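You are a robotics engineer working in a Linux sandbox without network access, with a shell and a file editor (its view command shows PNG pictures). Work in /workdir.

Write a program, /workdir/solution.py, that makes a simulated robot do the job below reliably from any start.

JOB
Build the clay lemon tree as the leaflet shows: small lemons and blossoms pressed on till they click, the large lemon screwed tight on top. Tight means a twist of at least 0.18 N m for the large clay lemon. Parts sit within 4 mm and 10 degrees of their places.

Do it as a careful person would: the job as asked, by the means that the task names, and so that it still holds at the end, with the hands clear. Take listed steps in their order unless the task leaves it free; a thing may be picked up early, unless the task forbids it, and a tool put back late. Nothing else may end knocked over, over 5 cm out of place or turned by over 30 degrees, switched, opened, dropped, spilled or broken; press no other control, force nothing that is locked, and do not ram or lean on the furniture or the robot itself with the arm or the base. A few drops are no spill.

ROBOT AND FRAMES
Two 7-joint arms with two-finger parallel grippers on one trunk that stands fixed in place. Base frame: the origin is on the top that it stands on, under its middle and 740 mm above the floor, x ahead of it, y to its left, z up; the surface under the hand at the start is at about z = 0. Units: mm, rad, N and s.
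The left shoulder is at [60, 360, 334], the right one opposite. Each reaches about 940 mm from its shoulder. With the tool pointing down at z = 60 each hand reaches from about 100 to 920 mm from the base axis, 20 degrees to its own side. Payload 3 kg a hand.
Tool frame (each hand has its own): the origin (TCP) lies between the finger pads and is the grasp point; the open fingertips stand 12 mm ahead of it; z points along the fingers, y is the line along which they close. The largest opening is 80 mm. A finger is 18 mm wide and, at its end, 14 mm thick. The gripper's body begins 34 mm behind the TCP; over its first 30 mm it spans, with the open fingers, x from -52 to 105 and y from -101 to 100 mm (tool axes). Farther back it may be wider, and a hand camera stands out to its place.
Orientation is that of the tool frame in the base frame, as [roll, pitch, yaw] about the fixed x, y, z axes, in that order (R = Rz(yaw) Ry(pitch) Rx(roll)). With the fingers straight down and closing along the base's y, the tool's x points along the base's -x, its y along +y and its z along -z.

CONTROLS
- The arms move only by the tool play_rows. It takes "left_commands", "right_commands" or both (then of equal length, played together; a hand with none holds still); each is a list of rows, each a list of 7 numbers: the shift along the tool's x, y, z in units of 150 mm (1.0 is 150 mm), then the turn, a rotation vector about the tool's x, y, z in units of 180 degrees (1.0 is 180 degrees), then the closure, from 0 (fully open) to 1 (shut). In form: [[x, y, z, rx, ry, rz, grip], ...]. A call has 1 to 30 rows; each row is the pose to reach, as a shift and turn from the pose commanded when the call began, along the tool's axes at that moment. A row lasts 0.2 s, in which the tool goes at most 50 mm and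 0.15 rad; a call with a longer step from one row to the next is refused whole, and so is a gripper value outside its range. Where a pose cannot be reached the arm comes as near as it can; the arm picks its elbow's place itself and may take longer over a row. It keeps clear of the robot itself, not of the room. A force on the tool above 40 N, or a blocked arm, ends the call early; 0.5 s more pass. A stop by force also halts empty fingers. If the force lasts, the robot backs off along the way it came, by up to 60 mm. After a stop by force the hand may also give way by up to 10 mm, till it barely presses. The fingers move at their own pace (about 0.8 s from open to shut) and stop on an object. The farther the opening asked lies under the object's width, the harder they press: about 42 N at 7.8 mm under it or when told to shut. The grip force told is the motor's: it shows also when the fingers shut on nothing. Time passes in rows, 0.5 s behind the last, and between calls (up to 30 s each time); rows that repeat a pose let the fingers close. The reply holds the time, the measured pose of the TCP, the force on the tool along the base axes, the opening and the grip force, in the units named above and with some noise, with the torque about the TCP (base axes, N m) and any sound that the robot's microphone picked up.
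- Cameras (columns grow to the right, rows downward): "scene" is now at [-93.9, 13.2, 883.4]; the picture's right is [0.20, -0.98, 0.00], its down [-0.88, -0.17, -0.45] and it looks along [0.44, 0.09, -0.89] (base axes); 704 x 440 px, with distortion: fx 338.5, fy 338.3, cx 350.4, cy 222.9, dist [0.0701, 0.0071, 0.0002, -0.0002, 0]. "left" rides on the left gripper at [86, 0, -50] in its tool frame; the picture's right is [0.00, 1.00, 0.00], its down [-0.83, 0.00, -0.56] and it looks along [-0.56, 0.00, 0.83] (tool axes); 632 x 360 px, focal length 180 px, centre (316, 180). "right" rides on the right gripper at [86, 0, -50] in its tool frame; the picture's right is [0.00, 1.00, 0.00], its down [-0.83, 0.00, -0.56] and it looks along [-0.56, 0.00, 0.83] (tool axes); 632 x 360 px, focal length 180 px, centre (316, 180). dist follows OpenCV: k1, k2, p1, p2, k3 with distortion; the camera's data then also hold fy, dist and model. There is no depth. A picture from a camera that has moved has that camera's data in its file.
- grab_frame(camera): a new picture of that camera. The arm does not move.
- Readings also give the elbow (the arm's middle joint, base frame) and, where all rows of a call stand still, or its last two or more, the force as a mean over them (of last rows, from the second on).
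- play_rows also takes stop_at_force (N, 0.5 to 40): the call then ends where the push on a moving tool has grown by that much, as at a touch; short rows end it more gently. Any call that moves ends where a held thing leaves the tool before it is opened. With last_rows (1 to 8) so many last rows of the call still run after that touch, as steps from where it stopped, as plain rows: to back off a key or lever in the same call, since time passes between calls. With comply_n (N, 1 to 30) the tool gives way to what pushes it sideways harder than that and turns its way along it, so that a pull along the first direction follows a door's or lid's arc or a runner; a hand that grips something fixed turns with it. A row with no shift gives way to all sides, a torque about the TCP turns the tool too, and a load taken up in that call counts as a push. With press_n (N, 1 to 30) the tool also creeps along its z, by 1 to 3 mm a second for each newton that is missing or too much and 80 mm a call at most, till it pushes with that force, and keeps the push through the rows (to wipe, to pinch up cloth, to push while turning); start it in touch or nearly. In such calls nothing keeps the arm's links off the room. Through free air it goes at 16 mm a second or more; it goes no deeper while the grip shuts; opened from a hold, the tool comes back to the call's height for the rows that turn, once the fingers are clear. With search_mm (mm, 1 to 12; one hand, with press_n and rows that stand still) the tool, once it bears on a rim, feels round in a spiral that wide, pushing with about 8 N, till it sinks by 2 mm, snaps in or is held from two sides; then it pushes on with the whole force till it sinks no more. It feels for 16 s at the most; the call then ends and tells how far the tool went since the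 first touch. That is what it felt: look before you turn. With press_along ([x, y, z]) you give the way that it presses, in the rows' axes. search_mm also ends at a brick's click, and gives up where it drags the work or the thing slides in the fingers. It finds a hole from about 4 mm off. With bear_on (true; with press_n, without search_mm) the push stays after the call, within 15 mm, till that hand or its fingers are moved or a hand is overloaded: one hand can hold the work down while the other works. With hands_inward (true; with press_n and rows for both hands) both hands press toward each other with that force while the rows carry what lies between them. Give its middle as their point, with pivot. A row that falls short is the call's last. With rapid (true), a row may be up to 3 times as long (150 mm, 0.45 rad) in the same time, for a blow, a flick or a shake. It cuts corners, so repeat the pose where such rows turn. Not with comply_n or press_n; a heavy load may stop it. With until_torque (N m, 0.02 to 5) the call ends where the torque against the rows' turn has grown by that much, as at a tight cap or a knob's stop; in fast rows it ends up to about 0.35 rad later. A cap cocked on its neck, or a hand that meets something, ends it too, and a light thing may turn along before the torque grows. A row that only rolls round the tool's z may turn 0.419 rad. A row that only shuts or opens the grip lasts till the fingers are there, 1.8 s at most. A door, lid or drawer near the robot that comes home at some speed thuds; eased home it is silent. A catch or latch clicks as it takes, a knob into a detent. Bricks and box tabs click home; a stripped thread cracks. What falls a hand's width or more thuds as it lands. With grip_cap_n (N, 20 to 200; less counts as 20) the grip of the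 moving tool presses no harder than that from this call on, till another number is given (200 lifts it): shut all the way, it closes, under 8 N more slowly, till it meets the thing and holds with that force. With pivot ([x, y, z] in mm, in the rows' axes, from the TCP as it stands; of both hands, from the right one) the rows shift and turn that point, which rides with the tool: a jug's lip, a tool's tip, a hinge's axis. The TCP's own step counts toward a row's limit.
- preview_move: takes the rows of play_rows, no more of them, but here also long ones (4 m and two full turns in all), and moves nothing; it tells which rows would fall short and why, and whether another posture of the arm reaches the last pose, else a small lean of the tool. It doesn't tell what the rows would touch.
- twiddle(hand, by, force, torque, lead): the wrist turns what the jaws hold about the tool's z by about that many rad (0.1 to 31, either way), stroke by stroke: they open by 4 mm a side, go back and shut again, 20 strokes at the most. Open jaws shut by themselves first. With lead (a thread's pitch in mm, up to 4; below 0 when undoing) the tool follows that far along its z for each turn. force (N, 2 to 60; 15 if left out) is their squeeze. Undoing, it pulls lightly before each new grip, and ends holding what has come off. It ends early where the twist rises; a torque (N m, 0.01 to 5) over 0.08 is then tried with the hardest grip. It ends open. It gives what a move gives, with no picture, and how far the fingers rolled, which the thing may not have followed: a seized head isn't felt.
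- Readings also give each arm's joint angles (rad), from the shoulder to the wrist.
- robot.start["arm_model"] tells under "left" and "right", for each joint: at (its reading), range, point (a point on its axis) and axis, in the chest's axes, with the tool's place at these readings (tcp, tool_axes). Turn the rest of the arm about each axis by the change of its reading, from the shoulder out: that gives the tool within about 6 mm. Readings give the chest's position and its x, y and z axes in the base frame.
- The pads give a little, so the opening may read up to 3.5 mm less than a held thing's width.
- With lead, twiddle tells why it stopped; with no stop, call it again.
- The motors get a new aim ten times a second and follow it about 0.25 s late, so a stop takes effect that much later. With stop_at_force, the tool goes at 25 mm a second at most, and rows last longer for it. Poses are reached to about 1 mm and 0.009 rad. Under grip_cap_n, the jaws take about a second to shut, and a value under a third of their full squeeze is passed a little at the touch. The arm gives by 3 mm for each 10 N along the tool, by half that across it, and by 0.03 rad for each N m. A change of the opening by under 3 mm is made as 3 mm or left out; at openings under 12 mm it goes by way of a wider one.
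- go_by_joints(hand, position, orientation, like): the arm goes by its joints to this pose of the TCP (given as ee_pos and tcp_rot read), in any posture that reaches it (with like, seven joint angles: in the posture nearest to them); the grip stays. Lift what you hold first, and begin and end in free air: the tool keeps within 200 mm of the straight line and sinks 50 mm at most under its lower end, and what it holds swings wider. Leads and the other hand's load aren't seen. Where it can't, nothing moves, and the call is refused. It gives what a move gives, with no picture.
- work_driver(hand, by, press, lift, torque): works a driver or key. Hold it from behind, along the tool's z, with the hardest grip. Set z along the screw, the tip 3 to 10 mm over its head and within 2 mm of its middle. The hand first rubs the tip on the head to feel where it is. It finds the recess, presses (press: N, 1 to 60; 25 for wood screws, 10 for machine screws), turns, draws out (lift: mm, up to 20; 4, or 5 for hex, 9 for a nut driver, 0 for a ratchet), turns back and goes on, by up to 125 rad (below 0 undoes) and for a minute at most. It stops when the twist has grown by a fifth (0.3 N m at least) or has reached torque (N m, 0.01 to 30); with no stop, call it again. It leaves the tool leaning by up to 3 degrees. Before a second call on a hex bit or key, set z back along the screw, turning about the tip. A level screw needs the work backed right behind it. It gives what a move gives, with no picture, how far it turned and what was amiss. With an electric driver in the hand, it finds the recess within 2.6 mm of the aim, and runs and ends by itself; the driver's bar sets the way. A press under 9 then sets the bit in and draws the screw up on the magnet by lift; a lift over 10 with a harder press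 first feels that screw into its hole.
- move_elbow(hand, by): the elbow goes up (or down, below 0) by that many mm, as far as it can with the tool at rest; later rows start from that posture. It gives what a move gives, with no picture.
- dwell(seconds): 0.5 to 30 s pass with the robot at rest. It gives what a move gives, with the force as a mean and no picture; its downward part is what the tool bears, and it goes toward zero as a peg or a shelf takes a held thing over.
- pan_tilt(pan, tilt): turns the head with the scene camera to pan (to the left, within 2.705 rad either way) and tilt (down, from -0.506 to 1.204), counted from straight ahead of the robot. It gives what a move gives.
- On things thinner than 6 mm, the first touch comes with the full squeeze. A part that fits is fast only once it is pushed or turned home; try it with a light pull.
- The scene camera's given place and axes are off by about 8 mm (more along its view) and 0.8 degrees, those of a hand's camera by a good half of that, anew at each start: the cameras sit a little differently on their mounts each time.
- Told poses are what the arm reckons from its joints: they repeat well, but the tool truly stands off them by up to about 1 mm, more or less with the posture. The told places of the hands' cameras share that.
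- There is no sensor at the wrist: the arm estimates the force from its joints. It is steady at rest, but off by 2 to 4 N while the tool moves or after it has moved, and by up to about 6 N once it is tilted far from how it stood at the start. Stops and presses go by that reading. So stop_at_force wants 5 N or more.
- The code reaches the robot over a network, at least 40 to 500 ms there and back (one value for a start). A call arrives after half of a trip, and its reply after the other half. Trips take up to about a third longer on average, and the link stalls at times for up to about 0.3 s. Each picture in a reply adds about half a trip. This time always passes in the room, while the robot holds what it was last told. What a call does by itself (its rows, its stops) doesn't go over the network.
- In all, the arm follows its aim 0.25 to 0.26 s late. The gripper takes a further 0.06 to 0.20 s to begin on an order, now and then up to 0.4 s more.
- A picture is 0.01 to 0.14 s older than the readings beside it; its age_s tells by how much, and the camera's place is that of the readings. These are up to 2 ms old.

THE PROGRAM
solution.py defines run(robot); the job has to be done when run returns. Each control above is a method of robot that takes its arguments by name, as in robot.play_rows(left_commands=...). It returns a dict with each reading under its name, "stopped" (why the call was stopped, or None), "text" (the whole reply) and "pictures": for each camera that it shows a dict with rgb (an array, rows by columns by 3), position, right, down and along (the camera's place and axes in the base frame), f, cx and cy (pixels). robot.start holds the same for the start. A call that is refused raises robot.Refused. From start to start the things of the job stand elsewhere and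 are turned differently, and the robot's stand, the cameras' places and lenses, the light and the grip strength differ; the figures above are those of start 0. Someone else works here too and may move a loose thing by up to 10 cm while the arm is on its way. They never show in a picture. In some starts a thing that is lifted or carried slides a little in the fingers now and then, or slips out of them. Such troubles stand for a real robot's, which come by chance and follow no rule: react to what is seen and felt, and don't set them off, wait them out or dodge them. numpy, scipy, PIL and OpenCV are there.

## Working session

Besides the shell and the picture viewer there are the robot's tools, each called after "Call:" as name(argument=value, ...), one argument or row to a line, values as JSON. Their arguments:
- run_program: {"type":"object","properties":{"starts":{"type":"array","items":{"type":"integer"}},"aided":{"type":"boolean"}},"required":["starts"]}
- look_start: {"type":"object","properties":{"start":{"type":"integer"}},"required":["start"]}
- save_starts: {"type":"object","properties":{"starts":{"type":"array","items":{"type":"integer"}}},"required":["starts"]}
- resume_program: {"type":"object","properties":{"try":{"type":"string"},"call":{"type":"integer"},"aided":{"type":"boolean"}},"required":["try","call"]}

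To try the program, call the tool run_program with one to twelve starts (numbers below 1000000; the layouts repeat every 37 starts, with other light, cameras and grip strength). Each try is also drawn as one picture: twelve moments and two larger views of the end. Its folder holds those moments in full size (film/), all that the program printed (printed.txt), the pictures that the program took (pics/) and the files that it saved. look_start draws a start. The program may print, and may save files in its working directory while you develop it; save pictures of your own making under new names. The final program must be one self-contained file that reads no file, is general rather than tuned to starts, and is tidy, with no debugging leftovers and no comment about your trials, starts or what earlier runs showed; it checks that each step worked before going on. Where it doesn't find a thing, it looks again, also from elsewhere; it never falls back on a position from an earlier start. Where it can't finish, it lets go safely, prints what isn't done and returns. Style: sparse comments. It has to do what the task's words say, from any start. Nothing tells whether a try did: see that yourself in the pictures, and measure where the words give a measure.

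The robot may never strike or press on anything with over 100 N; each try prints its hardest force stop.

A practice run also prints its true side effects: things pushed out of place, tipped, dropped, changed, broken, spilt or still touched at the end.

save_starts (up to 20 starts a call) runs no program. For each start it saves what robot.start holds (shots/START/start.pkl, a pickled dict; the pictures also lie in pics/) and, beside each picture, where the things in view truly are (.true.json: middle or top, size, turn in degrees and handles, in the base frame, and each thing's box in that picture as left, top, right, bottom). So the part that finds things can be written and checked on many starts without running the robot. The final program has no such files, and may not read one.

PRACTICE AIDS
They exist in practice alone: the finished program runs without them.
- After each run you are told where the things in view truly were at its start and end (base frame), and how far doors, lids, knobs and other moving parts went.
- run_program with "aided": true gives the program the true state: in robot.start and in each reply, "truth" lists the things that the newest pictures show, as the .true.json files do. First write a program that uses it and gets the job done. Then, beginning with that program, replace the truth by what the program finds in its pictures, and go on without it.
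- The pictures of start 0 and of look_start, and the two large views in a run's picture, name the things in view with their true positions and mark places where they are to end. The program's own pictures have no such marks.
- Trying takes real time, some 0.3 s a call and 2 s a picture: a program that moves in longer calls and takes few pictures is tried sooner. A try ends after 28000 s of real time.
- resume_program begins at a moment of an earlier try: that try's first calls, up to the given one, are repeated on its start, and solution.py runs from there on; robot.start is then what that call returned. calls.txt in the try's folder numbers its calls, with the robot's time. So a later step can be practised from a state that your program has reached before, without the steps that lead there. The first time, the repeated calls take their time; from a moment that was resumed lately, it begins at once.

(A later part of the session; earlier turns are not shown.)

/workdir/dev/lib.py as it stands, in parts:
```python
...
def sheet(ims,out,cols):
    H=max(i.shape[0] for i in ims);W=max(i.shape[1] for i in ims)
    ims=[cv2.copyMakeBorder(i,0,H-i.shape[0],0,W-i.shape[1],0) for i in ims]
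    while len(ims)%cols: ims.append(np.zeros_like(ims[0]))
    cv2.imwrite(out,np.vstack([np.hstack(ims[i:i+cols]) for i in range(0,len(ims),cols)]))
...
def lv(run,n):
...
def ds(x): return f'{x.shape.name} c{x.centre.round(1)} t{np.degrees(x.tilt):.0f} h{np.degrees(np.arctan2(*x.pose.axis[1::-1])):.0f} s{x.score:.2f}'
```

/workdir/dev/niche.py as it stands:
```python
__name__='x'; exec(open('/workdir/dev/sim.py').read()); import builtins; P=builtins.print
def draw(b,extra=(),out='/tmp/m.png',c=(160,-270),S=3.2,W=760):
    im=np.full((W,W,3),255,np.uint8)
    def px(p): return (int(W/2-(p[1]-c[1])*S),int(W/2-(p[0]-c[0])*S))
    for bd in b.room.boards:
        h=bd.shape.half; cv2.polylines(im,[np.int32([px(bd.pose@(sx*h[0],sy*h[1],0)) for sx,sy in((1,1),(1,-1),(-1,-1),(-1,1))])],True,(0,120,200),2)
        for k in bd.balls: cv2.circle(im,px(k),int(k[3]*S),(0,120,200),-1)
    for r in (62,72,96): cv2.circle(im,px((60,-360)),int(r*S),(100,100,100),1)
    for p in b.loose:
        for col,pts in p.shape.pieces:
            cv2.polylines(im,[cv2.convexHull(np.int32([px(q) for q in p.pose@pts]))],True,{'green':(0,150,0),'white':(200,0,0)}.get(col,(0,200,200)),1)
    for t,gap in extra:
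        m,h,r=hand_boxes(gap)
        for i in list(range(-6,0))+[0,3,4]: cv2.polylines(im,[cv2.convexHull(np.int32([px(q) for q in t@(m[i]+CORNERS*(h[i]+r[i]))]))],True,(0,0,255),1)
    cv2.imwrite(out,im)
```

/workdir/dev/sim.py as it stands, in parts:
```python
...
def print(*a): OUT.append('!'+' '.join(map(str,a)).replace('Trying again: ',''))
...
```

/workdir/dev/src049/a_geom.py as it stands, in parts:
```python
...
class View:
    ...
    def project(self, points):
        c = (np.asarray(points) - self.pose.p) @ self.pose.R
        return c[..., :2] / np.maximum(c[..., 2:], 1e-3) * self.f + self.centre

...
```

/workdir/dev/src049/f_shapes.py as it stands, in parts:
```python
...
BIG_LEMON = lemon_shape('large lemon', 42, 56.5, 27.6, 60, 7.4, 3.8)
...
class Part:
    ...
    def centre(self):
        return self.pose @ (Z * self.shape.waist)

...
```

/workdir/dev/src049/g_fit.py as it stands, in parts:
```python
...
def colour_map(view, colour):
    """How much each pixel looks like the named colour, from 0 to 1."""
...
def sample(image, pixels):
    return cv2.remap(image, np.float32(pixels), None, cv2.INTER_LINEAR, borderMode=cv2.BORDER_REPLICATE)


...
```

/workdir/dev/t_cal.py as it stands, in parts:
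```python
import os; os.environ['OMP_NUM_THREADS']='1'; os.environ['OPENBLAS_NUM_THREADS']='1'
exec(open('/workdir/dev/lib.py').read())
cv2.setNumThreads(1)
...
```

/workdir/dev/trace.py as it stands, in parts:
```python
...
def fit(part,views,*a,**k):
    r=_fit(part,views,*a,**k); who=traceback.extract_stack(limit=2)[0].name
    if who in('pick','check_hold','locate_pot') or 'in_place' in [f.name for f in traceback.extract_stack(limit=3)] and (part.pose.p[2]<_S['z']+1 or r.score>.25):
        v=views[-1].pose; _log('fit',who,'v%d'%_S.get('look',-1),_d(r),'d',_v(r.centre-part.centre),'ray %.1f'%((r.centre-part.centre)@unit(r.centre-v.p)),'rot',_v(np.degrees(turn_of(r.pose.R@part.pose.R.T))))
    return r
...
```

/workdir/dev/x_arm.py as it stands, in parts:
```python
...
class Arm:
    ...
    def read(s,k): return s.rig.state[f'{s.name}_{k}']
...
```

Call:
run_program(
  starts=[659,662,680,681,683,684,685,687,689,690,693,694],
  aided=true,
)

```text
start 659: the program ran to its end; ended at 1673 s after 863 calls; force stops 0; side effects: none; picture: runs/051_start659/film.png
truly, at the start (base frame, mm): majolica pot middle [378.0, 71.0, 100.0], turned -126.0 degrees; long trunk piece middle [230.0, 383.0, 27.0], turned -78.0 degrees; long trunk piece middle [258.0, 452.0, 18.0], turned -93.0 degrees; short trunk piece middle [223.0, 335.0, 18.0], turned -138.0 degrees; large leafy branch middle [342.0, 288.0, 19.0], turned -92.0 degrees; small leafy branch middle [380.0, -315.0, 19.0], turned -89.0 degrees; small clay lemon middle [242.0, -121.0, 24.0], turned 180.0 degrees; small clay lemon middle [267.0, -177.0, 31.0], turned -87.0 degrees; small clay lemon middle [354.0, -155.0, 24.0], turned 40.0 degrees; small clay lemon middle [274.0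, -293.0, 31.0], turned -87.0 degrees; white clay blossom middle [192.0, -90.0, 20.0], turned 14.0 degrees; white clay blossom middle [182.0, -171.0, 20.0], turned -136.0 degrees; white clay blossom middle [213.0, -238.0, 20.0], turned -87.0 degrees; white clay blossom middle [223.0, -322.0, 20.0], turned 149.0 degrees; small clay lemon middle [365.0, -107.0, 25.0], turned 10.0 degrees; small clay lemon middle [539.0, -281.0, 16.0], turned 169.0 degrees
truly, at the end (base frame, mm): majolica pot middle [378.0, 71.0, 100.0], turned -126.0 degrees; long trunk piece middle [377.0, 72.0, 132.0], turned -8.0 degrees; short trunk piece middle [378.0, 71.0, 177.0], turned 156.0 degrees; large leafy branch middle [378.0, 71.0, 106.0], turned -126.0 degrees; small leafy branch middle [377.0, 71.0, 160.0], turned -126.0 degrees; small clay lemon middle [414.0, 44.0, 181.0], turned -35.0 degrees; small clay lemon middle [389.0, 2.0, 127.0], turned -57.0 degrees; small clay lemon middle [350.0, 34.0, 181.0], turned -46.0 degrees; small clay lemon middle [447.0, 82.0, 127.0], turned -88.0 degrees; white clay blossom middle [421.0, 131.0, 116.0], turned 87.0 degrees; white clay blossom middle [318.0, 114.0, 116.0], turned -7.0 degrees; white clay blossom middle [438.0, 27.0, 116.0], turned -72.0 degrees; white clay blossom middle [335.0, 11.0, 116.0], turned 35.0 degrees; small clay lemon middle [367.0, 140.0, 127.0], turned 71.0 degrees; small clay lemon middle [309.0, 60.0, 127.0], turned 75.0 degrees; small clay lemon middle [404.0, 108.0, 181.0], turned 45.0 degrees
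Trying again: the blossom is not where it was
The lemon tree is built.
real 2598 cpu 243 calls 862 looks 151 MB 670 []

start 662: the program ran to its end; ended at 1979 s after 865 calls; force stops 0; side effects: none; picture: runs/051_start662/film.png
truly, at the start (base frame, mm): majolica pot middle [318.0, 70.0, 100.0], turned 101.0 degrees; long trunk piece middle [324.0, 458.0, 18.0], turned 59.0 degrees; long trunk piece middle [216.0, 332.0, 27.0], turned -90.0 degrees; short trunk piece middle [245.0, 451.0, 9.0], turned 59.0 degrees; large leafy branch middle [368.0, 303.0, 19.0], turned -90.0 degrees; small leafy branch middle [367.0, -281.0, 19.0], turned -178.0 degrees; small clay lemon middle [270.0, -120.0, 31.0], turned -90.0 degrees; small clay lemon middle [191.0, -129.0, 25.0], turned -154.0 degrees; small clay lemon middle [270.0, -236.0, 31.0], turned -90.0 degrees; small clay lemon middle [270.0, -294.0, 31.0], turned -90.0 degrees; white clay blossom middle [226.0, -32.0, 11.0], turned -67.0 degrees; white clay blossom middle [188.0, -185.0, 20.0], turned -169.0 degrees; white clay blossom middle [512.0, -277.0, 11.0], turned -120.0 degrees; white clay blossom middle [198.0, -313.0, 20.0], turned -139.0 degrees; small clay lemon middle [328.0, -120.0, 31.0], turned -90.0 degrees; small clay lemon middle [442.0, -124.0, 25.0], turned 10.0 degrees
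truly, at the end (base frame, mm): majolica pot middle [318.0, 70.0, 100.0], turned 101.0 degrees; short trunk piece middle [318.0, 70.0, 177.0], turned 40.0 degrees; large leafy branch middle [318.0, 70.0, 106.0], turned -79.0 degrees; small leafy branch middle [318.0, 70.0, 160.0], turned -80.0 degrees; small clay lemon middle [363.0, 78.0, 181.0], turned -31.0 degrees; small clay lemon middle [273.0, 62.0, 181.0], turned -135.0 degrees; small clay lemon middle [326.0, 25.0, 181.0], turned -76.0 degrees; small clay lemon middle [279.0, 12.0, 127.0], turned -105.0 degrees; white clay blossom middle [246.0, 55.0, 116.0], turned 61.0 degrees; white clay blossom middle [333.0, -3.0, 116.0], turned 168.0 degrees; white clay blossom middle [304.0, 142.0, 116.0], turned -65.0 degrees; white clay blossom middle [391.0, 84.0, 116.0], turned -87.0 degrees; small clay lemon middle [260.0, 109.0, 127.0], turned -60.0 degrees; small clay lemon middle [310.0, 115.0, 181.0], turned -75.0 degrees; small clay lemon middle [357.0, 128.0, 127.0], turned 30.0 degrees; small clay lemon middle [376.0, 31.0, 127.0], turned 0.0 degrees
Trying again: the blossom is not where it was
The lemon tree is built.
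real 3147 cpu 490 calls 864 looks 149 MB 542 []

start 680: the program did not end by itself; ended at 143 s after 80 calls; force stops 0; side effects: none; picture: runs/051_start680/film.png
truly, at the start (base frame, mm): majolica pot middle [356.0, 28.0, 100.0], turned -95.0 degrees; long trunk piece middle [216.0, 390.0, 27.0], turned -90.0 degrees; long trunk piece middle [215.0, 449.0, 18.0], turned 99.0 degrees; short trunk piece middle [216.0, 274.0, 18.0], turned -90.0 degrees; large leafy branch middle [360.0, 344.0, 19.0], turned -77.0 degrees; small leafy branch middle [453.0, -289.0, 19.0], turned -63.0 degrees; small clay lemon middle [202.0, -14.0, 15.0], turned 23.0 degrees; small clay lemon middle [327.0, -275.0, 25.0], turned 155.0 degrees; small clay lemon middle [263.0, -212.0, 25.0], turned -173.0 degrees; small clay lemon middle [211.0, -147.0, 25.0], turned 90.0 degrees; white clay blossom middle [212.0, -119.0, 20.0], turned -90.0 degrees; white clay blossom middle [341.0, -178.0, 20.0], turned -2.0 degrees; white clay blossom middle [130.0, -217.0, 11.0], turned 155.0 degrees; white clay blossom middle [170.0, -310.0, 10.0], turned -136.0 degrees; small clay lemon middle [328.0, -120.0, 31.0], turned -90.0 degrees; small clay lemon middle [454.0, -137.0, 25.0], turned -45.0 degrees
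truly, at the end (base frame, mm): majolica pot middle [356.0, 28.0, 100.0], turned -95.0 degrees; long trunk piece middle [216.0, 390.0, 27.0], turned -90.0 degrees; long trunk piece middle [215.0, 449.0, 18.0], turned 99.0 degrees; short trunk piece middle [216.0, 274.0, 18.0], turned -90.0 degrees; large leafy branch middle [360.0, 344.0, 19.0], turned -77.0 degrees; small leafy branch middle [453.0, -289.0, 19.0], turned -63.0 degrees; small clay lemon middle [202.0, -14.0, 15.0], turned 23.0 degrees; small clay lemon middle [327.0, -275.0, 25.0], turned 155.0 degrees; small clay lemon middle [263.0, -212.0, 25.0], turned -173.0 degrees; small clay lemon middle [211.0, -147.0, 25.0], turned 90.0 degrees; white clay blossom middle [212.0, -119.0, 20.0], turned -90.0 degrees; white clay blossom middle [341.0, -178.0, 20.0], turned -2.0 degrees; white clay blossom middle [130.0, -217.0, 11.0], turned 155.0 degrees; white clay blossom middle [170.0, -310.0, 10.0], turned -136.0 degrees; small clay lemon middle [328.0, -120.0, 31.0], turned -90.0 degrees; small clay lemon middle [454.0, -137.0, 25.0], turned -45.0 degrees

start 681: the program ran to its end; ended at 1702 s after 842 calls; force stops 0; side effects: none; picture: runs/051_start681/film.png
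truly, at the start (base frame, mm): majolica pot middle [365.0, 38.0, 100.0], turned -140.0 degrees; long trunk piece middle [223.0, 462.0, 18.0], turned -97.0 degrees; long trunk piece middle [256.0, 340.0, 27.0], turned -132.0 degrees; short trunk piece middle [269.0, 435.0, 13.0], turned -13.0 degrees; large leafy branch middle [400.0, 386.0, 19.0], turned -5.0 degrees; small leafy branch middle [414.0, -314.0, 19.0], turned 148.0 degrees; small clay lemon middle [271.0, -330.0, 25.0], turned 28.0 degrees; small clay lemon middle [438.0, -152.0, 25.0], turned 166.0 degrees; small clay lemon middle [270.0, -236.0, 31.0], turned -90.0 degrees; small clay lemon middle [197.0, -315.0, 25.0], turned -9.0 degrees; white clay blossom middle [162.0, -89.0, 10.0], turned 144.0 degrees; white clay blossom middle [212.0, -178.0, 20.0], turned -90.0 degrees; white clay blossom middle [264.0, -285.0, 20.0], turned -11.0 degrees; white clay blossom middle [259.0, -181.0, 20.0], turned -45.0 degrees; small clay lemon middle [245.0, -110.0, 25.0], turned 87.0 degrees; small clay lemon middle [328.0, -178.0, 31.0], turned -90.0 degrees
truly, at the end (base frame, mm): majolica pot middle [365.0, 38.0, 100.0], turned -140.0 degrees; long trunk piece middle [365.0, 38.0, 78.0], turned -103.0 degrees; long trunk piece middle [365.0, 37.0, 132.0], turned -153.0 degrees; short trunk piece middle [365.0, 38.0, 177.0], turned -126.0 degrees; large leafy branch middle [365.0, 38.0, 106.0], turned -51.0 degrees; small leafy branch middle [365.0, 38.0, 160.0], turned 129.0 degrees; small clay lemon middle [394.0, 2.0, 181.0], turned -75.0 degrees; small clay lemon middle [335.0, 73.0, 181.0], turned 75.0 degrees; small clay lemon middle [435.0, 30.0, 127.0], turned -15.0 degrees; small clay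 lemon middle [329.0, 9.0, 181.0], turned -104.0 degrees; white clay blossom middle [319.0, 95.0, 116.0], turned 57.0 degrees; white clay blossom middle [308.0, -9.0, 116.0], turned -103.0 degrees; white clay blossom middle [423.0, 84.0, 116.0], turned 72.0 degrees; white clay blossom middle [412.0, -20.0, 116.0], turned -48.0 degrees; small clay lemon middle [296.0, 45.0, 127.0], turned -150.0 degrees; small clay lemon middle [373.0, 107.0, 127.0], turned -166.0 degrees
The lemon tree is built.
real 2662 cpu 190 calls 841 looks 147 MB 669 []

start 683: the program did not end by itself; ended at 169 s after 105 calls; force stops 0; side effects: none; picture: runs/051_start683/film.png
truly, at the start (base frame, mm): majolica pot middle [367.0, 65.0, 100.0], turned 150.0 degrees; long trunk piece middle [279.0, 396.0, 27.0], turned 84.0 degrees; long trunk piece middle [233.0, 442.0, 18.0], turned -55.0 degrees; short trunk piece middle [215.0, 279.0, 18.0], turned 159.0 degrees; large leafy branch middle [357.0, 283.0, 19.0], turned -89.0 degrees; small leafy branch middle [461.0, -290.0, 19.0], turned -108.0 degrees; small clay lemon middle [270.0, -120.0, 31.0], turned -90.0 degrees; small clay lemon middle [270.0, -178.0, 31.0], turned -90.0 degrees; small clay lemon middle [270.0, -236.0, 31.0], turned -90.0 degrees; small clay lemon middle [298.0, -291.0, 24.0], turned -24.0 degrees; white clay blossom middle [212.0, -120.0, 20.0], turned -90.0 degrees; white clay blossom middle [191.0, -305.0, 20.0], turned 147.0 degrees; white clay blossom middle [216.0, -225.0, 20.0], turned -131.0 degrees; white clay blossom middle [338.0, -311.0, 20.0], turned -84.0 degrees; small clay lemon middle [216.0, -44.0, 15.0], turned 43.0 degrees; small clay lemon middle [314.0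, -217.0, 25.0], turned 170.0 degrees
truly, at the end (base frame, mm): majolica pot middle [367.0, 65.0, 100.0], turned 150.0 degrees; long trunk piece middle [279.0, 396.0, 27.0], turned 84.0 degrees; long trunk piece middle [233.0, 442.0, 18.0], turned -55.0 degrees; short trunk piece middle [215.0, 279.0, 18.0], turned 159.0 degrees; large leafy branch middle [357.0, 283.0, 19.0], turned -89.0 degrees; small leafy branch middle [461.0, -290.0, 19.0], turned -108.0 degrees; small clay lemon middle [270.0, -120.0, 31.0], turned -90.0 degrees; small clay lemon middle [270.0, -178.0, 31.0], turned -90.0 degrees; small clay lemon middle [270.0, -236.0, 31.0], turned -90.0 degrees; small clay lemon middle [298.0, -291.0, 24.0], turned -24.0 degrees; white clay blossom middle [212.0, -120.0, 20.0], turned -90.0 degrees; white clay blossom middle [191.0, -305.0, 20.0], turned 147.0 degrees; white clay blossom middle [216.0, -225.0, 20.0], turned -131.0 degrees; white clay blossom middle [338.0, -311.0, 20.0], turned -84.0 degrees; small clay lemon middle [216.0, -44.0, 15.0], turned 43.0 degrees; small clay lemon middle [314.0, -217.0, 25.0], turned 170.0 degrees

start 684: the program ran to its end; ended at 1697 s after 801 calls; force stops 0; side effects: none; picture: runs/051_start684/film.png
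truly, at the start (base frame, mm): majolica pot middle [309.0, 58.0, 100.0], turned -158.0 degrees; long trunk piece middle [216.0, 390.0, 27.0], turned -90.0 degrees; long trunk piece middle [216.0, 332.0, 27.0], turned -90.0 degrees; short trunk piece middle [234.0, 434.0, 13.0], turned 178.0 degrees; large leafy branch middle [379.0, 400.0, 19.0], turned -33.0 degrees; small leafy branch middle [389.0, -293.0, 19.0], turned -21.0 degrees; small clay lemon middle [223.0, -100.0, 25.0], turned -69.0 degrees; small clay lemon middle [270.0, -178.0, 31.0], turned -90.0 degrees; small clay lemon middle [270.0, -236.0, 31.0], turned -90.0 degrees; small clay lemon middle [381.0, -153.0, 24.0], turned 60.0 degrees; white clay blossom middle [229.0, -349.0, 11.0], turned 90.0 degrees; white clay blossom middle [190.0, -173.0, 20.0], turned -23.0 degrees; white clay blossom middle [189.0, -239.0, 20.0], turned 114.0 degrees; white clay blossom middle [212.0, -294.0, 20.0], turned -90.0 degrees; small clay lemon middle [373.0, -104.0, 25.0], turned 13.0 degrees; small clay lemon middle [328.0, -178.0, 31.0], turned -90.0 degrees
truly, at the end (base frame, mm): majolica pot middle [309.0, 58.0, 100.0], turned -158.0 degrees; long trunk piece middle [310.0, 59.0, 132.0], turned -6.0 degrees; long trunk piece middle [310.0, 58.0, 78.0], turned -23.0 degrees; short trunk piece middle [309.0, 58.0, 177.0], turned 76.0 degrees; large leafy branch middle [310.0, 58.0, 106.0], turned -158.0 degrees; small leafy branch middle [310.0, 58.0, 160.0], turned 22.0 degrees; small clay lemon middle [352.0, 76.0, 181.0], turned 14.0 degrees; small clay lemon middle [283.0, -7.0, 127.0], turned -135.0 degrees; small clay lemon middle [337.0, 122.0, 127.0], turned -74.0 degrees; small clay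 lemon middle [267.0, 41.0, 181.0], turned -90.0 degrees; white clay blossom middle [282.0, 127.0, 116.0], turned 108.0 degrees; white clay blossom middle [241.0, 30.0, 116.0], turned 56.0 degrees; white clay blossom middle [338.0, -11.0, 116.0], turned 144.0 degrees; white clay blossom middle [379.0, 86.0, 116.0], turned -14.0 degrees; small clay lemon middle [327.0, 16.0, 181.0], turned -76.0 degrees; small clay lemon middle [374.0, 31.0, 127.0], turned -150.0 degrees
The lemon tree is built.
real 2647 cpu 206 calls 800 looks 143 MB 582 []

start 685: the program did not end by itself; ended at 166 s after 100 calls; force stops 0; side effects: none; picture: runs/051_start685/film.png
truly, at the start (base frame, mm): majolica pot middle [382.0, -114.0, 100.0], turned -127.0 degrees; long trunk piece middle [308.0, 294.0, 18.0], turned 2.0 degrees; long trunk piece middle [294.0, 138.0, 27.0], turned 177.0 degrees; short trunk piece middle [267.0, 268.0, 18.0], turned 25.0 degrees; large leafy branch middle [418.0, 153.0, 19.0], turned -90.0 degrees; small leafy branch middle [433.0, -455.0, 19.0], turned -150.0 degrees; small clay lemon middle [320.0, -270.0, 31.0], turned -90.0 degrees; small clay lemon middle [320.0, -328.0, 31.0], turned -90.0 degrees; small clay lemon middle [320.0, -386.0, 31.0], turned -90.0 degrees; small clay lemon middle [320.0, -444.0, 31.0], turned -90.0 degrees; white clay blossom middle [254.0, -259.0, 20.0], turned -132.0 degrees; white clay blossom middle [252.0, -338.0, 20.0], turned -129.0 degrees; white clay blossom middle [262.0, -386.0, 20.0], turned -90.0 degrees; white clay blossom middle [222.0, -461.0, 10.0], turned -152.0 degrees; small clay lemon middle [383.0, -251.0, 25.0], turned 77.0 degrees; small clay lemon middle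 [491.0, -269.0, 25.0], turned 97.0 degrees
truly, at the end (base frame, mm): majolica pot middle [382.0, -114.0, 100.0], turned -127.0 degrees; long trunk piece middle [308.0, 294.0, 18.0], turned 2.0 degrees; long trunk piece middle [294.0, 138.0, 27.0], turned 177.0 degrees; short trunk piece middle [267.0, 268.0, 18.0], turned 25.0 degrees; large leafy branch middle [418.0, 153.0, 19.0], turned -90.0 degrees; small leafy branch middle [433.0, -455.0, 19.0], turned -150.0 degrees; small clay lemon middle [320.0, -270.0, 31.0], turned -90.0 degrees; small clay lemon middle [320.0, -328.0, 31.0], turned -90.0 degrees; small clay lemon middle [320.0, -386.0, 31.0], turned -90.0 degrees; small clay lemon middle [320.0, -444.0, 31.0], turned -90.0 degrees; white clay blossom middle [254.0, -259.0, 20.0], turned -132.0 degrees; white clay blossom middle [252.0, -338.0, 20.0], turned -129.0 degrees; white clay blossom middle [262.0, -386.0, 20.0], turned -90.0 degrees; white clay blossom middle [222.0, -461.0, 10.0], turned -152.0 degrees; small clay lemon middle [383.0, -251.0, 25.0], turned 77.0 degrees; small clay lemon middle [491.0, -269.0, 25.0], turned 97.0 degrees

start 687: the program ran to its end; ended at 1791 s after 803 calls; force stops 0; side effects: none; picture: runs/051_start687/film.png
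truly, at the start (base frame, mm): majolica pot middle [286.0, 57.0, 100.0], turned 36.0 degrees; long trunk piece middle [234.0, 430.0, 27.0], turned -26.0 degrees; long trunk piece middle [244.0, 323.0, 27.0], turned 108.0 degrees; short trunk piece middle [275.0, 428.0, 18.0], turned 26.0 degrees; large leafy branch middle [391.0, 401.0, 19.0], turned 0.0 degrees; small leafy branch middle [398.0, -271.0, 19.0], turned -90.0 degrees; small clay lemon middle [270.0, -120.0, 31.0], turned -90.0 degrees; small clay lemon middle [270.0, -178.0, 31.0], turned -90.0 degrees; small clay lemon middle [312.0, -282.0, 25.0], turned -6.0 degrees; small clay lemon middle [223.0, -284.0, 25.0], turned -63.0 degrees; white clay blossom middle [171.0, -87.0, 10.0], turned 74.0 degrees; white clay blossom middle [188.0, -188.0, 20.0], turned -63.0 degrees; white clay blossom middle [212.0, -236.0, 20.0], turned -90.0 degrees; white clay blossom middle [442.0, -130.0, 20.0], turned 32.0 degrees; small clay lemon middle [328.0, -120.0, 31.0], turned -90.0 degrees; small clay lemon middle [328.0, -178.0, 31.0], turned -90.0 degrees
truly, at the end (base frame, mm): majolica pot middle [286.0, 57.0, 100.0], turned 36.0 degrees; long trunk piece middle [285.0, 56.0, 132.0], turned 52.0 degrees; short trunk piece middle [286.0, 57.0, 177.0], turned 78.0 degrees; large leafy branch middle [286.0, 57.0, 106.0], turned 126.0 degrees; small leafy branch middle [286.0, 57.0, 160.0], turned -144.0 degrees; small clay lemon middle [313.0, 19.0, 181.0], turned -15.0 degrees; small clay lemon middle [275.0, -12.0, 127.0], turned -76.0 degrees; small clay lemon middle [323.0, 84.0, 181.0], turned -30.0 degrees; small clay lemon middle [249.0, 30.0, 181.0], turned -118.0 degrees; white clay blossom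 middle [226.0, 13.0, 116.0], turned -72.0 degrees; white clay blossom middle [330.0, -3.0, 116.0], turned -60.0 degrees; white clay blossom middle [346.0, 100.0, 116.0], turned -180.0 degrees; white clay blossom middle [243.0, 117.0, 116.0], turned 57.0 degrees; small clay lemon middle [217.0, 68.0, 127.0], turned -59.0 degrees; small clay lemon middle [355.0, 46.0, 127.0], turned -30.0 degrees; small clay lemon middle [259.0, 94.0, 181.0], turned -46.0 degrees
Trying again: move stopped: stopped (right hand): the held thing left the tool; the commanded pose is now the measured one
The lemon tree is built.
real 2701 cpu 169 calls 802 looks 135 MB 600 ['stopped (right hand): the held thing left the tool; the commanded pose is now the measured one']

start 689: the program did not end by itself; ended at 112 s after 78 calls; force stops 0; side effects: none; picture: runs/051_start689/film.png
truly, at the start (base frame, mm): majolica pot middle [327.0, 45.0, 100.0], turned 1.0 degrees; long trunk piece middle [216.0, 390.0, 27.0], turned -90.0 degrees; long trunk piece middle [216.0, 332.0, 27.0], turned -90.0 degrees; short trunk piece middle [220.0, 459.0, 9.0], turned 93.0 degrees; large leafy branch middle [370.0, 410.0, 19.0], turned -149.0 degrees; small leafy branch middle [448.0, -280.0, 19.0], turned -172.0 degrees; small clay lemon middle [270.0, -120.0, 31.0], turned -90.0 degrees; small clay lemon middle [270.0, -178.0, 31.0], turned -90.0 degrees; small clay lemon middle [270.0, -236.0, 31.0], turned -90.0 degrees; small clay lemon middle [224.0, -145.0, 24.0], turned 75.0 degrees; white clay blossom middle [213.0, -65.0, 10.0], turned 130.0 degrees; white clay blossom middle [323.0, -239.0, 20.0], turned 174.0 degrees; white clay blossom middle [188.0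, -230.0, 20.0], turned -29.0 degrees; white clay blossom middle [213.0, -278.0, 20.0], turned 4.0 degrees; small clay lemon middle [204.0, -332.0, 25.0], turned -68.0 degrees; small clay lemon middle [328.0, -178.0, 31.0], turned -90.0 degrees
truly, at the end (base frame, mm): majolica pot middle [327.0, 45.0, 100.0], turned 1.0 degrees; long trunk piece middle [216.0, 390.0, 27.0], turned -90.0 degrees; long trunk piece middle [216.0, 332.0, 27.0], turned -90.0 degrees; short trunk piece middle [220.0, 459.0, 9.0], turned 93.0 degrees; large leafy branch middle [370.0, 410.0, 19.0], turned -149.0 degrees; small leafy branch middle [448.0, -280.0, 19.0], turned -172.0 degrees; small clay lemon middle [270.0, -120.0, 31.0], turned -90.0 degrees; small clay lemon middle [270.0, -178.0, 31.0], turned -90.0 degrees; small clay lemon middle [270.0, -236.0, 31.0], turned -90.0 degrees; small clay lemon middle [224.0, -145.0, 24.0], turned 75.0 degrees; white clay blossom middle [213.0, -65.0, 10.0], turned 130.0 degrees; white clay blossom middle [323.0, -239.0, 20.0], turned 174.0 degrees; white clay blossom middle [188.0, -230.0, 20.0], turned -29.0 degrees; white clay blossom middle [213.0, -278.0, 20.0], turned 4.0 degrees; small clay lemon middle [204.0, -332.0, 25.0], turned -68.0 degrees; small clay lemon middle [328.0, -178.0, 31.0], turned -90.0 degrees

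start 690: the program ran to its end; ended at 2047 s after 1011 calls; force stops 0; side effects: none; picture: runs/051_start690/film.png
truly, at the start (base frame, mm): majolica pot middle [300.0, 51.0, 100.0], turned -59.0 degrees; long trunk piece middle [232.0, 363.0, 27.0], turned 96.0 degrees; long trunk piece middle [298.0, 422.0, 27.0], turned 78.0 degrees; short trunk piece middle [251.0, 281.0, 18.0], turned 70.0 degrees; large leafy branch middle [368.0, 308.0, 19.0], turned -90.0 degrees; small leafy branch middle [447.0, -304.0, 18.0], turned 157.0 degrees; small clay lemon middle [245.0, -112.0, 31.0], turned -92.0 degrees; small clay lemon middle [243.0, -169.0, 31.0], turned -92.0 degrees; small clay lemon middle [288.0, -295.0, 25.0], turned 139.0 degrees; small clay lemon middle [224.0, -263.0, 25.0], turned -42.0 degrees; white clay blossom middle [194.0, -76.0, 20.0], turned -36.0 degrees; white clay blossom middle [190.0, -197.0, 20.0], turned 177.0 degrees; white clay blossom middle [286.0, -229.0, 20.0], turned 160.0 degrees; white clay blossom middle [173.0, -277.0, 20.0], turned 24.0 degrees; small clay lemon middle [303.0, -114.0, 31.0], turned -92.0 degrees; small clay lemon middle [348.0, -288.0, 25.0], turned -68.0 degrees
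truly, at the end (base frame, mm): majolica pot middle [300.0, 51.0, 100.0], turned -59.0 degrees; long trunk piece middle [300.0, 52.0, 132.0], turned 142.0 degrees; short trunk piece middle [299.0, 51.0, 177.0], turned 71.0 degrees; large leafy branch middle [300.0, 51.0, 106.0], turned -58.0 degrees; small leafy branch middle [300.0, 51.0, 160.0], turned -148.0 degrees; small clay lemon middle [284.0, -17.0, 127.0], turned -77.0 degrees; small clay lemon middle [316.0, 119.0, 127.0], turned -136.0 degrees; small clay lemon middle [232.0, 67.0, 127.0], turned -118.0 degrees; small clay lemon middle [260.0, 27.0, 181.0], turned -119.0 degrees; white clay blossom middle [238.0, 12.0, 116.0], turned -33.0 degrees; white clay blossom middle [261.0, 114.0, 116.0], turned -24.0 degrees; white clay blossom middle [363.0, 90.0, 116.0], turned -143.0 degrees; white clay blossom middle [339.0, -12.0, 116.0], turned -77.0 degrees; small clay lemon middle [368.0, 35.0, 127.0], turned -61.0 degrees; small clay lemon middle [276.0, 91.0, 181.0], turned 75.0 degrees; small clay lemon middle [339.0, 75.0, 181.0], turned 30.0 degrees
Trying again: the large lemon does not lie as it did
Trying again: the large lemon does not lie as it did
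Trying again: the large lemon does not lie as it did
The lemon tree is built.
real 2959 cpu 243 calls 1010 looks 184 MB 667 []

start 693: the program ran to its end; ended at 1426 s after 750 calls; force stops 0; side effects: none; picture: runs/051_start693/film.png
truly, at the start (base frame, mm): majolica pot middle [344.0, 41.0, 100.0], turned -20.0 degrees; long trunk piece middle [376.0, 417.0, 27.0], turned 31.0 degrees; long trunk piece middle [252.0, 458.0, 11.0], turned 175.0 degrees; short trunk piece middle [219.0, 295.0, 18.0], turned 178.0 degrees; large leafy branch middle [368.0, 303.0, 19.0], turned -90.0 degrees; small leafy branch middle [481.0, -268.0, 18.0], turned 177.0 degrees; small clay lemon middle [270.0, -120.0, 31.0], turned -90.0 degrees; small clay lemon middle [270.0, -178.0, 31.0], turned -90.0 degrees; small clay lemon middle [340.0, -233.0, 25.0], turned 52.0 degrees; small clay lemon middle [252.0, -307.0, 25.0], turned 145.0 degrees; white clay blossom middle [201.0, -29.0, 11.0], turned -146.0 degrees; white clay blossom middle [317.0, -129.0, 20.0], turned -7.0 degrees; white clay blossom middle [385.0, -289.0, 20.0], turned -24.0 degrees; white clay blossom middle [189.0, -300.0, 20.0], turned 41.0 degrees; small clay lemon middle [436.0, -92.0, 25.0], turned -61.0 degrees; small clay lemon middle [328.0, -178.0, 31.0], turned -90.0 degrees
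truly, at the end (base frame, mm): majolica pot middle [344.0, 41.0, 100.0], turned -20.0 degrees; long trunk piece middle [344.0, 41.0, 132.0], turned -7.0 degrees; short trunk piece middle [344.0, 41.0, 177.0], turned 82.0 degrees; large leafy branch middle [345.0, 41.0, 106.0], turned -110.0 degrees; small leafy branch middle [344.0, 41.0, 160.0], turned 159.0 degrees; small clay lemon middle [281.0, 11.0, 127.0], turned -120.0 degrees; small clay lemon middle [408.0, 70.0, 127.0], turned -104.0 degrees; small clay lemon middle [328.0, -2.0, 181.0], turned 44.0 degrees; small clay lemon middle [361.0, 84.0, 181.0], turned 74.0 degrees; white clay blossom middle [414.0, 15.0, 116.0], turned 123.0 degrees; white clay blossom middle [371.0, 110.0, 116.0], turned -3.0 degrees; white clay blossom middle [319.0, -29.0, 116.0], turned 71.0 degrees; white clay blossom middle [275.0, 66.0, 116.0], turned -34.0 degrees; small clay lemon middle [301.0, 58.0, 181.0], turned 165.0 degrees; small clay lemon middle [374.0, -23.0, 127.0], turned -90.0 degrees; small clay lemon middle [316.0, 104.0, 127.0], turned -60.0 degrees
The lemon tree is built.
real 2353 cpu 178 calls 749 looks 127 MB 607 []

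start 694: the program did not end by itself; ended at 152 s after 104 calls; force stops 0; side effects: none; picture: runs/051_start694/film.png
truly, at the start (base frame, mm): majolica pot middle [237.0, 27.0, 100.0], turned 159.0 degrees; long trunk piece middle [353.0, 479.0, 18.0], turned -118.0 degrees; long trunk piece middle [174.0, 375.0, 27.0], turned 41.0 degrees; short trunk piece middle [281.0, 460.0, 9.0], turned -171.0 degrees; large leafy branch middle [318.0, 303.0, 19.0], turned -90.0 degrees; small leafy branch middle [400.0, -321.0, 19.0], turned -87.0 degrees; small clay lemon middle [220.0, -120.0, 31.0], turned -90.0 degrees; small clay lemon middle [220.0, -178.0, 31.0], turned -90.0 degrees; small clay lemon middle [220.0, -236.0, 31.0], turned -90.0 degrees; small clay lemon middle [220.0, -294.0, 31.0], turned -90.0 degrees; white clay blossom middle [168.0, -326.0, 20.0], turned -109.0 degrees; white clay blossom middle [387.0, -162.0, 20.0], turned -100.0 degrees; white clay blossom middle [168.0, -212.0, 20.0], turned -113.0 degrees; white clay blossom middle [152.0, -164.0, 20.0], turned -101.0 degrees; small clay lemon middle [278.0, -120.0, 31.0], turned -90.0 degrees; small clay lemon middle [278.0, -178.0, 31.0], turned -90.0 degrees
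truly, at the end (base frame, mm): majolica pot middle [237.0, 27.0, 100.0], turned 159.0 degrees; long trunk piece middle [353.0, 479.0, 18.0], turned -118.0 degrees; long trunk piece middle [174.0, 375.0, 27.0], turned 41.0 degrees; short trunk piece middle [281.0, 460.0, 9.0], turned -171.0 degrees; large leafy branch middle [318.0, 303.0, 19.0], turned -90.0 degrees; small leafy branch middle [400.0, -321.0, 19.0], turned -87.0 degrees; small clay lemon middle [220.0, -120.0, 31.0], turned -90.0 degrees; small clay lemon middle [220.0, -178.0, 31.0], turned -90.0 degrees; small clay lemon middle [220.0, -236.0, 31.0], turned -90.0 degrees; small clay lemon middle [220.0, -294.0, 31.0], turned -90.0 degrees; white clay blossom middle [168.0, -326.0, 20.0], turned -109.0 degrees; white clay blossom middle [387.0, -162.0, 20.0], turned -100.0 degrees; white clay blossom middle [168.0, -212.0, 20.0], turned -113.0 degrees; white clay blossom middle [152.0, -164.0, 20.0], turned -101.0 degrees; small clay lemon middle [278.0, -120.0, 31.0], turned -90.0 degrees; small clay lemon middle [278.0, -178.0, 31.0], turned -90.0 degrees
```

```bash
cd /workdir && sed -n 1,30p src/a_geom.py; grep -n "\.smooth\|\.usual\|\.maps\|\.cover\|colour_map" src/*.py | cut -c1-170
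```

```text
"""Builds the clay lemon tree with two arms, guided by the hand cameras."""
import contextlib
import itertools
import warnings
from dataclasses import dataclass, field, replace

import cv2
import numpy as np
from scipy import ndimage
from scipy.optimize import differential_evolution
from scipy.sparse.csgraph import dijkstra
from scipy.spatial.transform import Rotation

X, Y, Z = np.eye(3)
DOWN = np.diag([-1.0, 1.0, -1.0])
deg = np.radians
warnings.filterwarnings('ignore', 'Gimbal lock')


class Trouble(Exception):
    """A step did not work; it may be tried again."""


class NoWay(Trouble):
    """A move could not be planned; nothing was touched."""


class Gone(Trouble):
    """A part is not where it was believed to be."""

src/a_geom.py:122:        self.smooth = cv2.GaussianBlur(self.rgb.astype(np.float32), (0, 0), 0.5)
src/a_geom.py:123:        self.usual = cv2.medianBlur(self.rgb, 41)
src/a_geom.py:129:        self.pose, self.balance, self.maps = self.told @ correction, balance, {}
src/a_geom.py:130:        self.cover = np.full(self.rgb.shape[:2], np.inf, np.float32)
src/a_geom.py:140:            mask = np.zeros(self.cover.shape, np.uint8)
src/a_geom.py:142:            np.minimum(self.cover, depths.mean() if depth is None else depth, self.cover, where=mask > 0)
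src/a_geom.py:155:        return inside & (self.depth(points) < self.cover[at[..., 1], at[..., 0]])
src/e_calib.py:15:    points, looks = sift.detectAndCompute(grey, cv2.erode(np.uint8(view.cover > 0), np.ones((21, 21), np.uint8)))
src/g_fit.py:8:def colour_map(view, colour):
src/g_fit.py:10:    if colour not in view.maps:
src/g_fit.py:15:        _, usual_g, usual_b = np.moveaxis(view.usual * view.balance, -1, 0)
src/g_fit.py:19:        view.maps[colour] = np.float32({
src/g_fit.py:34:    return view.maps[colour]
src/g_fit.py:82:    rgb = sample(view.smooth, lines)
src/g_fit.py:86:        like[colours == colour] = sample(colour_map(view, colour), lines[colours == colour])
src/i_find.py:11:    rgb = np.vstack([sample(cv2.blur(v.smooth, (3, 3)), v.project(spots))[v.sees(spots)] for v in views]) + 1
src/i_find.py:29:            if (colour, inset) not in view.maps:
src/i_find.py:30:                mask = cv2.morphologyEx(np.uint8(colour_map(view, colour) > 0.4),
src/i_find.py:32:                view.maps[colour, inset] = cv2.distanceTransform(np.uint8(ndimage.binary_fill_holes(mask)),
src/i_find.py:34:            layer = sample(view.maps[colour, inset], pixels) * view.depth(points) / view.f
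src/i_find.py:36:            layer = sample(colour_map(view, colour), pixels)
src/i_find.py:58:        light, seen = np.log(sample(view.smooth, view.project(points))[..., 2] + 5), view.sees(points)
src/i_find.py:118:    skin = np.median(sample(view.smooth, view.project(core)[None])[..., 1])
src/i_find.py:124:        dark = ramp(np.percentile(sample(view.smooth, view.project(hole)[None])[..., 1], 10) / skin, 0.75, 0.5)
src/i_find.py:125:        yellow = sample(colour_map(view, 'yellow'), view.project(nub)[None]).mean()
src/i_find.py:137:    light, radius = cv2.blur(view.smooth[..., 1] + 4, (3, 3)), round(6.5 * view.f / max(view.depth(skin).min(), 50))
```

```bash
cd /workdir; for s in 659 662; do echo == $s; grep -n "Gone" -B3 runs/051_start$s/log.txt | cut -c1-170; grep -n "^ *[0-9]* *blossom(\|< survey" runs/051_start$s/log.txt | cut -c1-100; done; echo == 690; grep -n "does not lie" -B6 runs/051_start690/log.txt | grep -v "! add\|! clear" | cut -c1-190 | head -50; grep "large lemon" runs/051_start690/log.txt | grep "inspect\|fit" | tail -n 14 | cut -c1-170
```

```text
== 659
221- 359   fit in_place v63 blossom(337.8 8.1 109.5) t4 h110 y-38.4 s0.29 d (1.9 -1.6 -2.2) ray -0.8 rot (-3.6 -1.3 3.0)
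222- 359 > add blossom 8
223- 359  > inspect blossom(179.9 -170.4 11.4) t6 h-22 y26.0 s0.60
224: 367 ! add Gone('the blossom is not where it was')
11: 107 < survey v24 (-105.0 648.0 0.0) (-189 259) pot(377.1 71.0 -0.4) t0 h19 y54.0 s0.64 ['(-1.4 -
26: 107     blossom(179.9 -170.4 11.4) t6 h-22 y26.0 s0.60
27: 107     blossom(190.7 -90.1 10.8) t5 h-14 y32.6 s0.58
28: 107     blossom(222.0 -322.7 11.1) t5 h43 y22.5 s0.57
29: 107     blossom(210.5 -237.8 11.0) t7 h-10 y73.8 s0.53
229: 411 < survey v74 (-105.0 648.0 0.0) (-189 259) pot(377.0 71.1 0.2) t0 h23 y54.2 s0.64 ['(-1.4 -
238: 411     blossom(188.1 -92.0 10.5) t4 h-19 y32.5 s0.58
239: 411     blossom(209.9 -240.6 10.3) t3 h38 y3.7 s0.56
240: 411     blossom(170.6 -208.0 7.9) t67 h-99 y-38.6 s0.52
== 662
247- 352  > inspect blossom(226.0 -30.6 20.8) t178 h-120 y-156.6 s0.67
248- 363  < inspect v64 blossom(225.8 -31.4 23.8) t180 h39 y-157.7 s0.59 err(0.2 -0.6 -2.3) dtilt 0
249- 363  > inspect blossom(225.8 -31.4 23.8) t180 h39 y-157.7 s0.59
250: 372 ! add Gone('the blossom is not where it was')
9:  78 < survey v18 (-102.0 654.0 0.0) (-129 319) pot(317.9 70.5 -0.1) t0 h42 y11.1 s0.81 ['(-6.3 5.
24:  78     blossom(511.4 -276.9 21.0) t177 h30 y-134.6 s0.69
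25:  78     blossom(226.0 -30.6 20.8) t178 h-120 y-156.6 s0.67
26:  78     blossom(196.8 -314.0 9.0) t6 h37 y22.2 s0.63
27:  78     blossom(187.6 -184.2 10.1) t4 h-1 y-8.2 s0.56
255: 417 < survey v76 (-102.0 654.0 0.0) (-129 319) pot(317.7 70.8 0.3) t0 h-123 y11.2 s0.81 ['(-6.3
264: 417     blossom(511.0 -276.3 21.7) t178 h-24 y-138.5 s0.67
265: 417     blossom(148.4 -34.8 20.7) t178 h-121 y-165.6 s0.64
== 690
67- 146 > clear_around_pot
68- 146  > inspect large lemon(164.2 66.4 23.0) t95 h10 y120.2 s0.77
69- 166  < inspect v34 large lemon(166.2 67.2 18.6) t85 h4 y-114.1 s0.39 
70- 170  approach opt[right c6.8 (194 69 21) z(0.34 0.03 -0.94) x(0.9 0.1 0.3) g58 lean105] 
71- 170  > pick large lemon(166.2 67.2 18.6) t85 h4 y-114.1 s0.39 opt[right c6.8 (194 69 21) z(0.34 0.03 -0.94) x(0.9 0.1 0.3) g58 lean105]
72- 172   fit pick v35 large lemon(166.2 67.3 18.6) t85 h4 y4.1 s0.04 d (-0.0 0.1 0.0) ray -0.0 rot (0.0 -0.0 -0.1)
73: 172  ! pick Trouble('the large lemon does not lie as it did')
--
99- 218 > clear_around_pot
100- 218  > inspect large lemon(164.7 66.8 25.5) t99 h9 y-160.5 s0.75
101- 237  < inspect v49 large lemon(162.6 63.9 23.8) t96 h13 y63.5 s0.42 
102- 242  approach opt[right c4.6 (189 70 21) z(0.40 0.09 -0.91) x(0.9 0.2 0.4) g58 lean120] 
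103- 242  > pick large lemon(162.6 63.9 23.8) t96 h13 y63.5 s0.42 opt[right c4.6 (189 70 21) z(0.40 0.09 -0.91) x(0.9 0.2 0.4) g58 lean120]
104- 244   fit pick v50 large lemon(162.5 64.2 23.8) t96 h13 y-169.0 s0.13 d (-0.1 0.2 0.0) ray 0.0 rot (0.2 0.1 -0.1)
105: 244  ! pick Trouble('the large lemon does not lie as it did')
--
131- 289 > clear_around_pot
132- 289  > inspect large lemon(164.4 66.5 23.9) t96 h10 y153.9 s0.76
133- 309  < inspect v64 large lemon(165.9 65.1 15.6) t85 h11 y152.0 s0.36 
134- 313  approach opt[right c7.2 (192 70 21) z(0.34 0.07 -0.94) x(0.9 0.2 0.3) g58 lean105] 
135- 313  > pick large lemon(165.9 65.1 15.6) t85 h11 y152.0 s0.36 opt[right c7.2 (192 70 21) z(0.34 0.07 -0.94) x(0.9 0.2 0.3) g58 lean105]
136- 315   fit pick v65 large lemon(166.1 65.7 15.6) t85 h12 y5.5 s0.14 d (0.1 1.2 -0.1) ray 0.0 rot (-0.6 -0.0 1.2)
137: 315  ! pick Trouble('the large lemon does not lie as it did')
 309  < inspect v64 large lemon(165.9 65.1 15.6) t85 h11 y152.0 s0.36 
 315   fit pick v65 large lemon(166.1 65.7 15.6) t85 h12 y5.5 s0.14 d (0.1 1.2 -0.1) ray 0.0 rot (-0.6 -0.0 1.2)
 398  > inspect large lemon(164.5 66.5 23.7) t94 h10 y155.4 s0.71
 418  < inspect v89 large lemon(164.1 65.8 23.6) t95 h11 y134.7 s0.63 
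 425   fit pick v90 large lemon(164.0 67.0 23.4) t95 h10 y-166.2 s0.57 d (0.0 1.0 -0.1) ray 0.1 rot (-0.3 -0.3 -0.2)
 434   fit check_hold v91 large lemon(349.8 -396.7 66.5) t90 h135 y79.8 s0.47 d (-0.9 -0.4 -3.9) ray 3.4 rot (0.0 0.0 -0.4)
 959  > inspect large lemon(351.9 -396.9 21.0) t90 h135 y69.2 s0.00
 976  < inspect v179 large lemon(349.4 -395.6 25.9) t100 h134 y-66.7 s0.70 
 982   fit pick v180 large lemon(350.3 -395.2 25.9) t100 h135 y-46.0 s0.52 d (0.7 0.1 -0.1) ray -0.0 rot (-0.2 -0.0 0.7)
 990    fit check_hold v181 large lemon(304.2 49.2 223.8) t0 h61 y151.1 s0.18 d (4.5 -3.0 -1.2) ray -5.1 rot (-0.1 -0.2 0.0)
 997   fit in_place v182 large lemon(300.0 50.0 188.9) t1 h97 y150.7 s0.32 d (1.3 -1.5 0.2) ray -1.7 rot (-1.0 -0.1 -0.5)
 997   fit in_place v182 large lemon(300.1 49.7 189.3) t2 h108 y153.8 s0.33 d (1.2 -1.5 -6.4) ray -3.1 rot (-1.6 -0.5 2.6)
1009    fit in_place v183 large lemon(301.7 50.8 184.5) t1 h126 y150.8 s0.79 d (2.7 -0.8 -1.5) ray -0.3 rot (-1.0 -0.7 -0.3)
1009    fit in_place v183 large lemon(305.4 49.0 190.0) t6 h174 y150.9 s0.43 d (3.7 -2.7 -3.2) ray -0.3 rot (-0.8 -6.4 -0.1)
```

```bash
cd /workdir && cat > /tmp/t4.py <<'E'
exec(open('/workdir/dev/lib.py').read())
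run='runs/051_start690'; ims=[]; maps=[]
good=[p for p in lv(run,90).parts['loose'] if p.shape is BIG_LEMON][0]
for n in (31,32,33,34,35,50,65,90):
    v=lv(run,n); q=fit(good,[v],0.6,0.02,0.05,(3,2,1.5)); print(n,v.d['hand'],ds(q),v.balance.round(2), sample(v.smooth,v.project(good.centre[None])[None]).round())
    u=v.project(good.centre).astype(int); s=np.s_[max(u[1]-80,0):u[1]+80,max(u[0]-80,0):u[0]+80]
    ims.append(cv2.resize(v.rgb[s][...,::-1],(300,300))); maps.append(cv2.resize(np.uint8(255*colour_map(v,'yellow')[s])[...,None].repeat(3,2),(300,300)))
sheet(ims[:4]+maps[:4]+ims[4:]+maps[4:],'/tmp/m.png',4)
E
python /tmp/t4.py
```

```text
31 right large lemon c[191.9  69.2  20.8] t95 h10 s0.27 [0.96 1.   1.15] [[[151. 126.  30.]]]
32 right large lemon c[191.4  73.2  20.2] t95 h11 s0.69 [0.96 1.   1.15] [[[157. 134.  25.]]]
33 right large lemon c[190.3  69.2  20.8] t95 h11 s0.55 [0.96 1.   1.15] [[[210. 178.  43.]]]
34 right large lemon c[192.9  70.6  20.4] t95 h10 s0.50 [0.96 1.   1.15] [[[172. 148.  36.]]]
35 right large lemon c[192.1  73.1  20.3] t95 h10 s0.63 [0.96 1.   1.15] [[[111.  94.  20.]]]
50 right large lemon c[192.2  73.   20.4] t95 h10 s0.58 [0.96 1.   1.15] [[[126. 107.  23.]]]
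65 right large lemon c[192.   73.4  20.2] t95 h10 s0.64 [0.96 1.   1.15] [[[122. 104.  22.]]]
90 right large lemon c[191.   72.1  20.6] t95 h10 s0.66 [0.96 1.   1.15] [[[130. 112.  26.]]]
```

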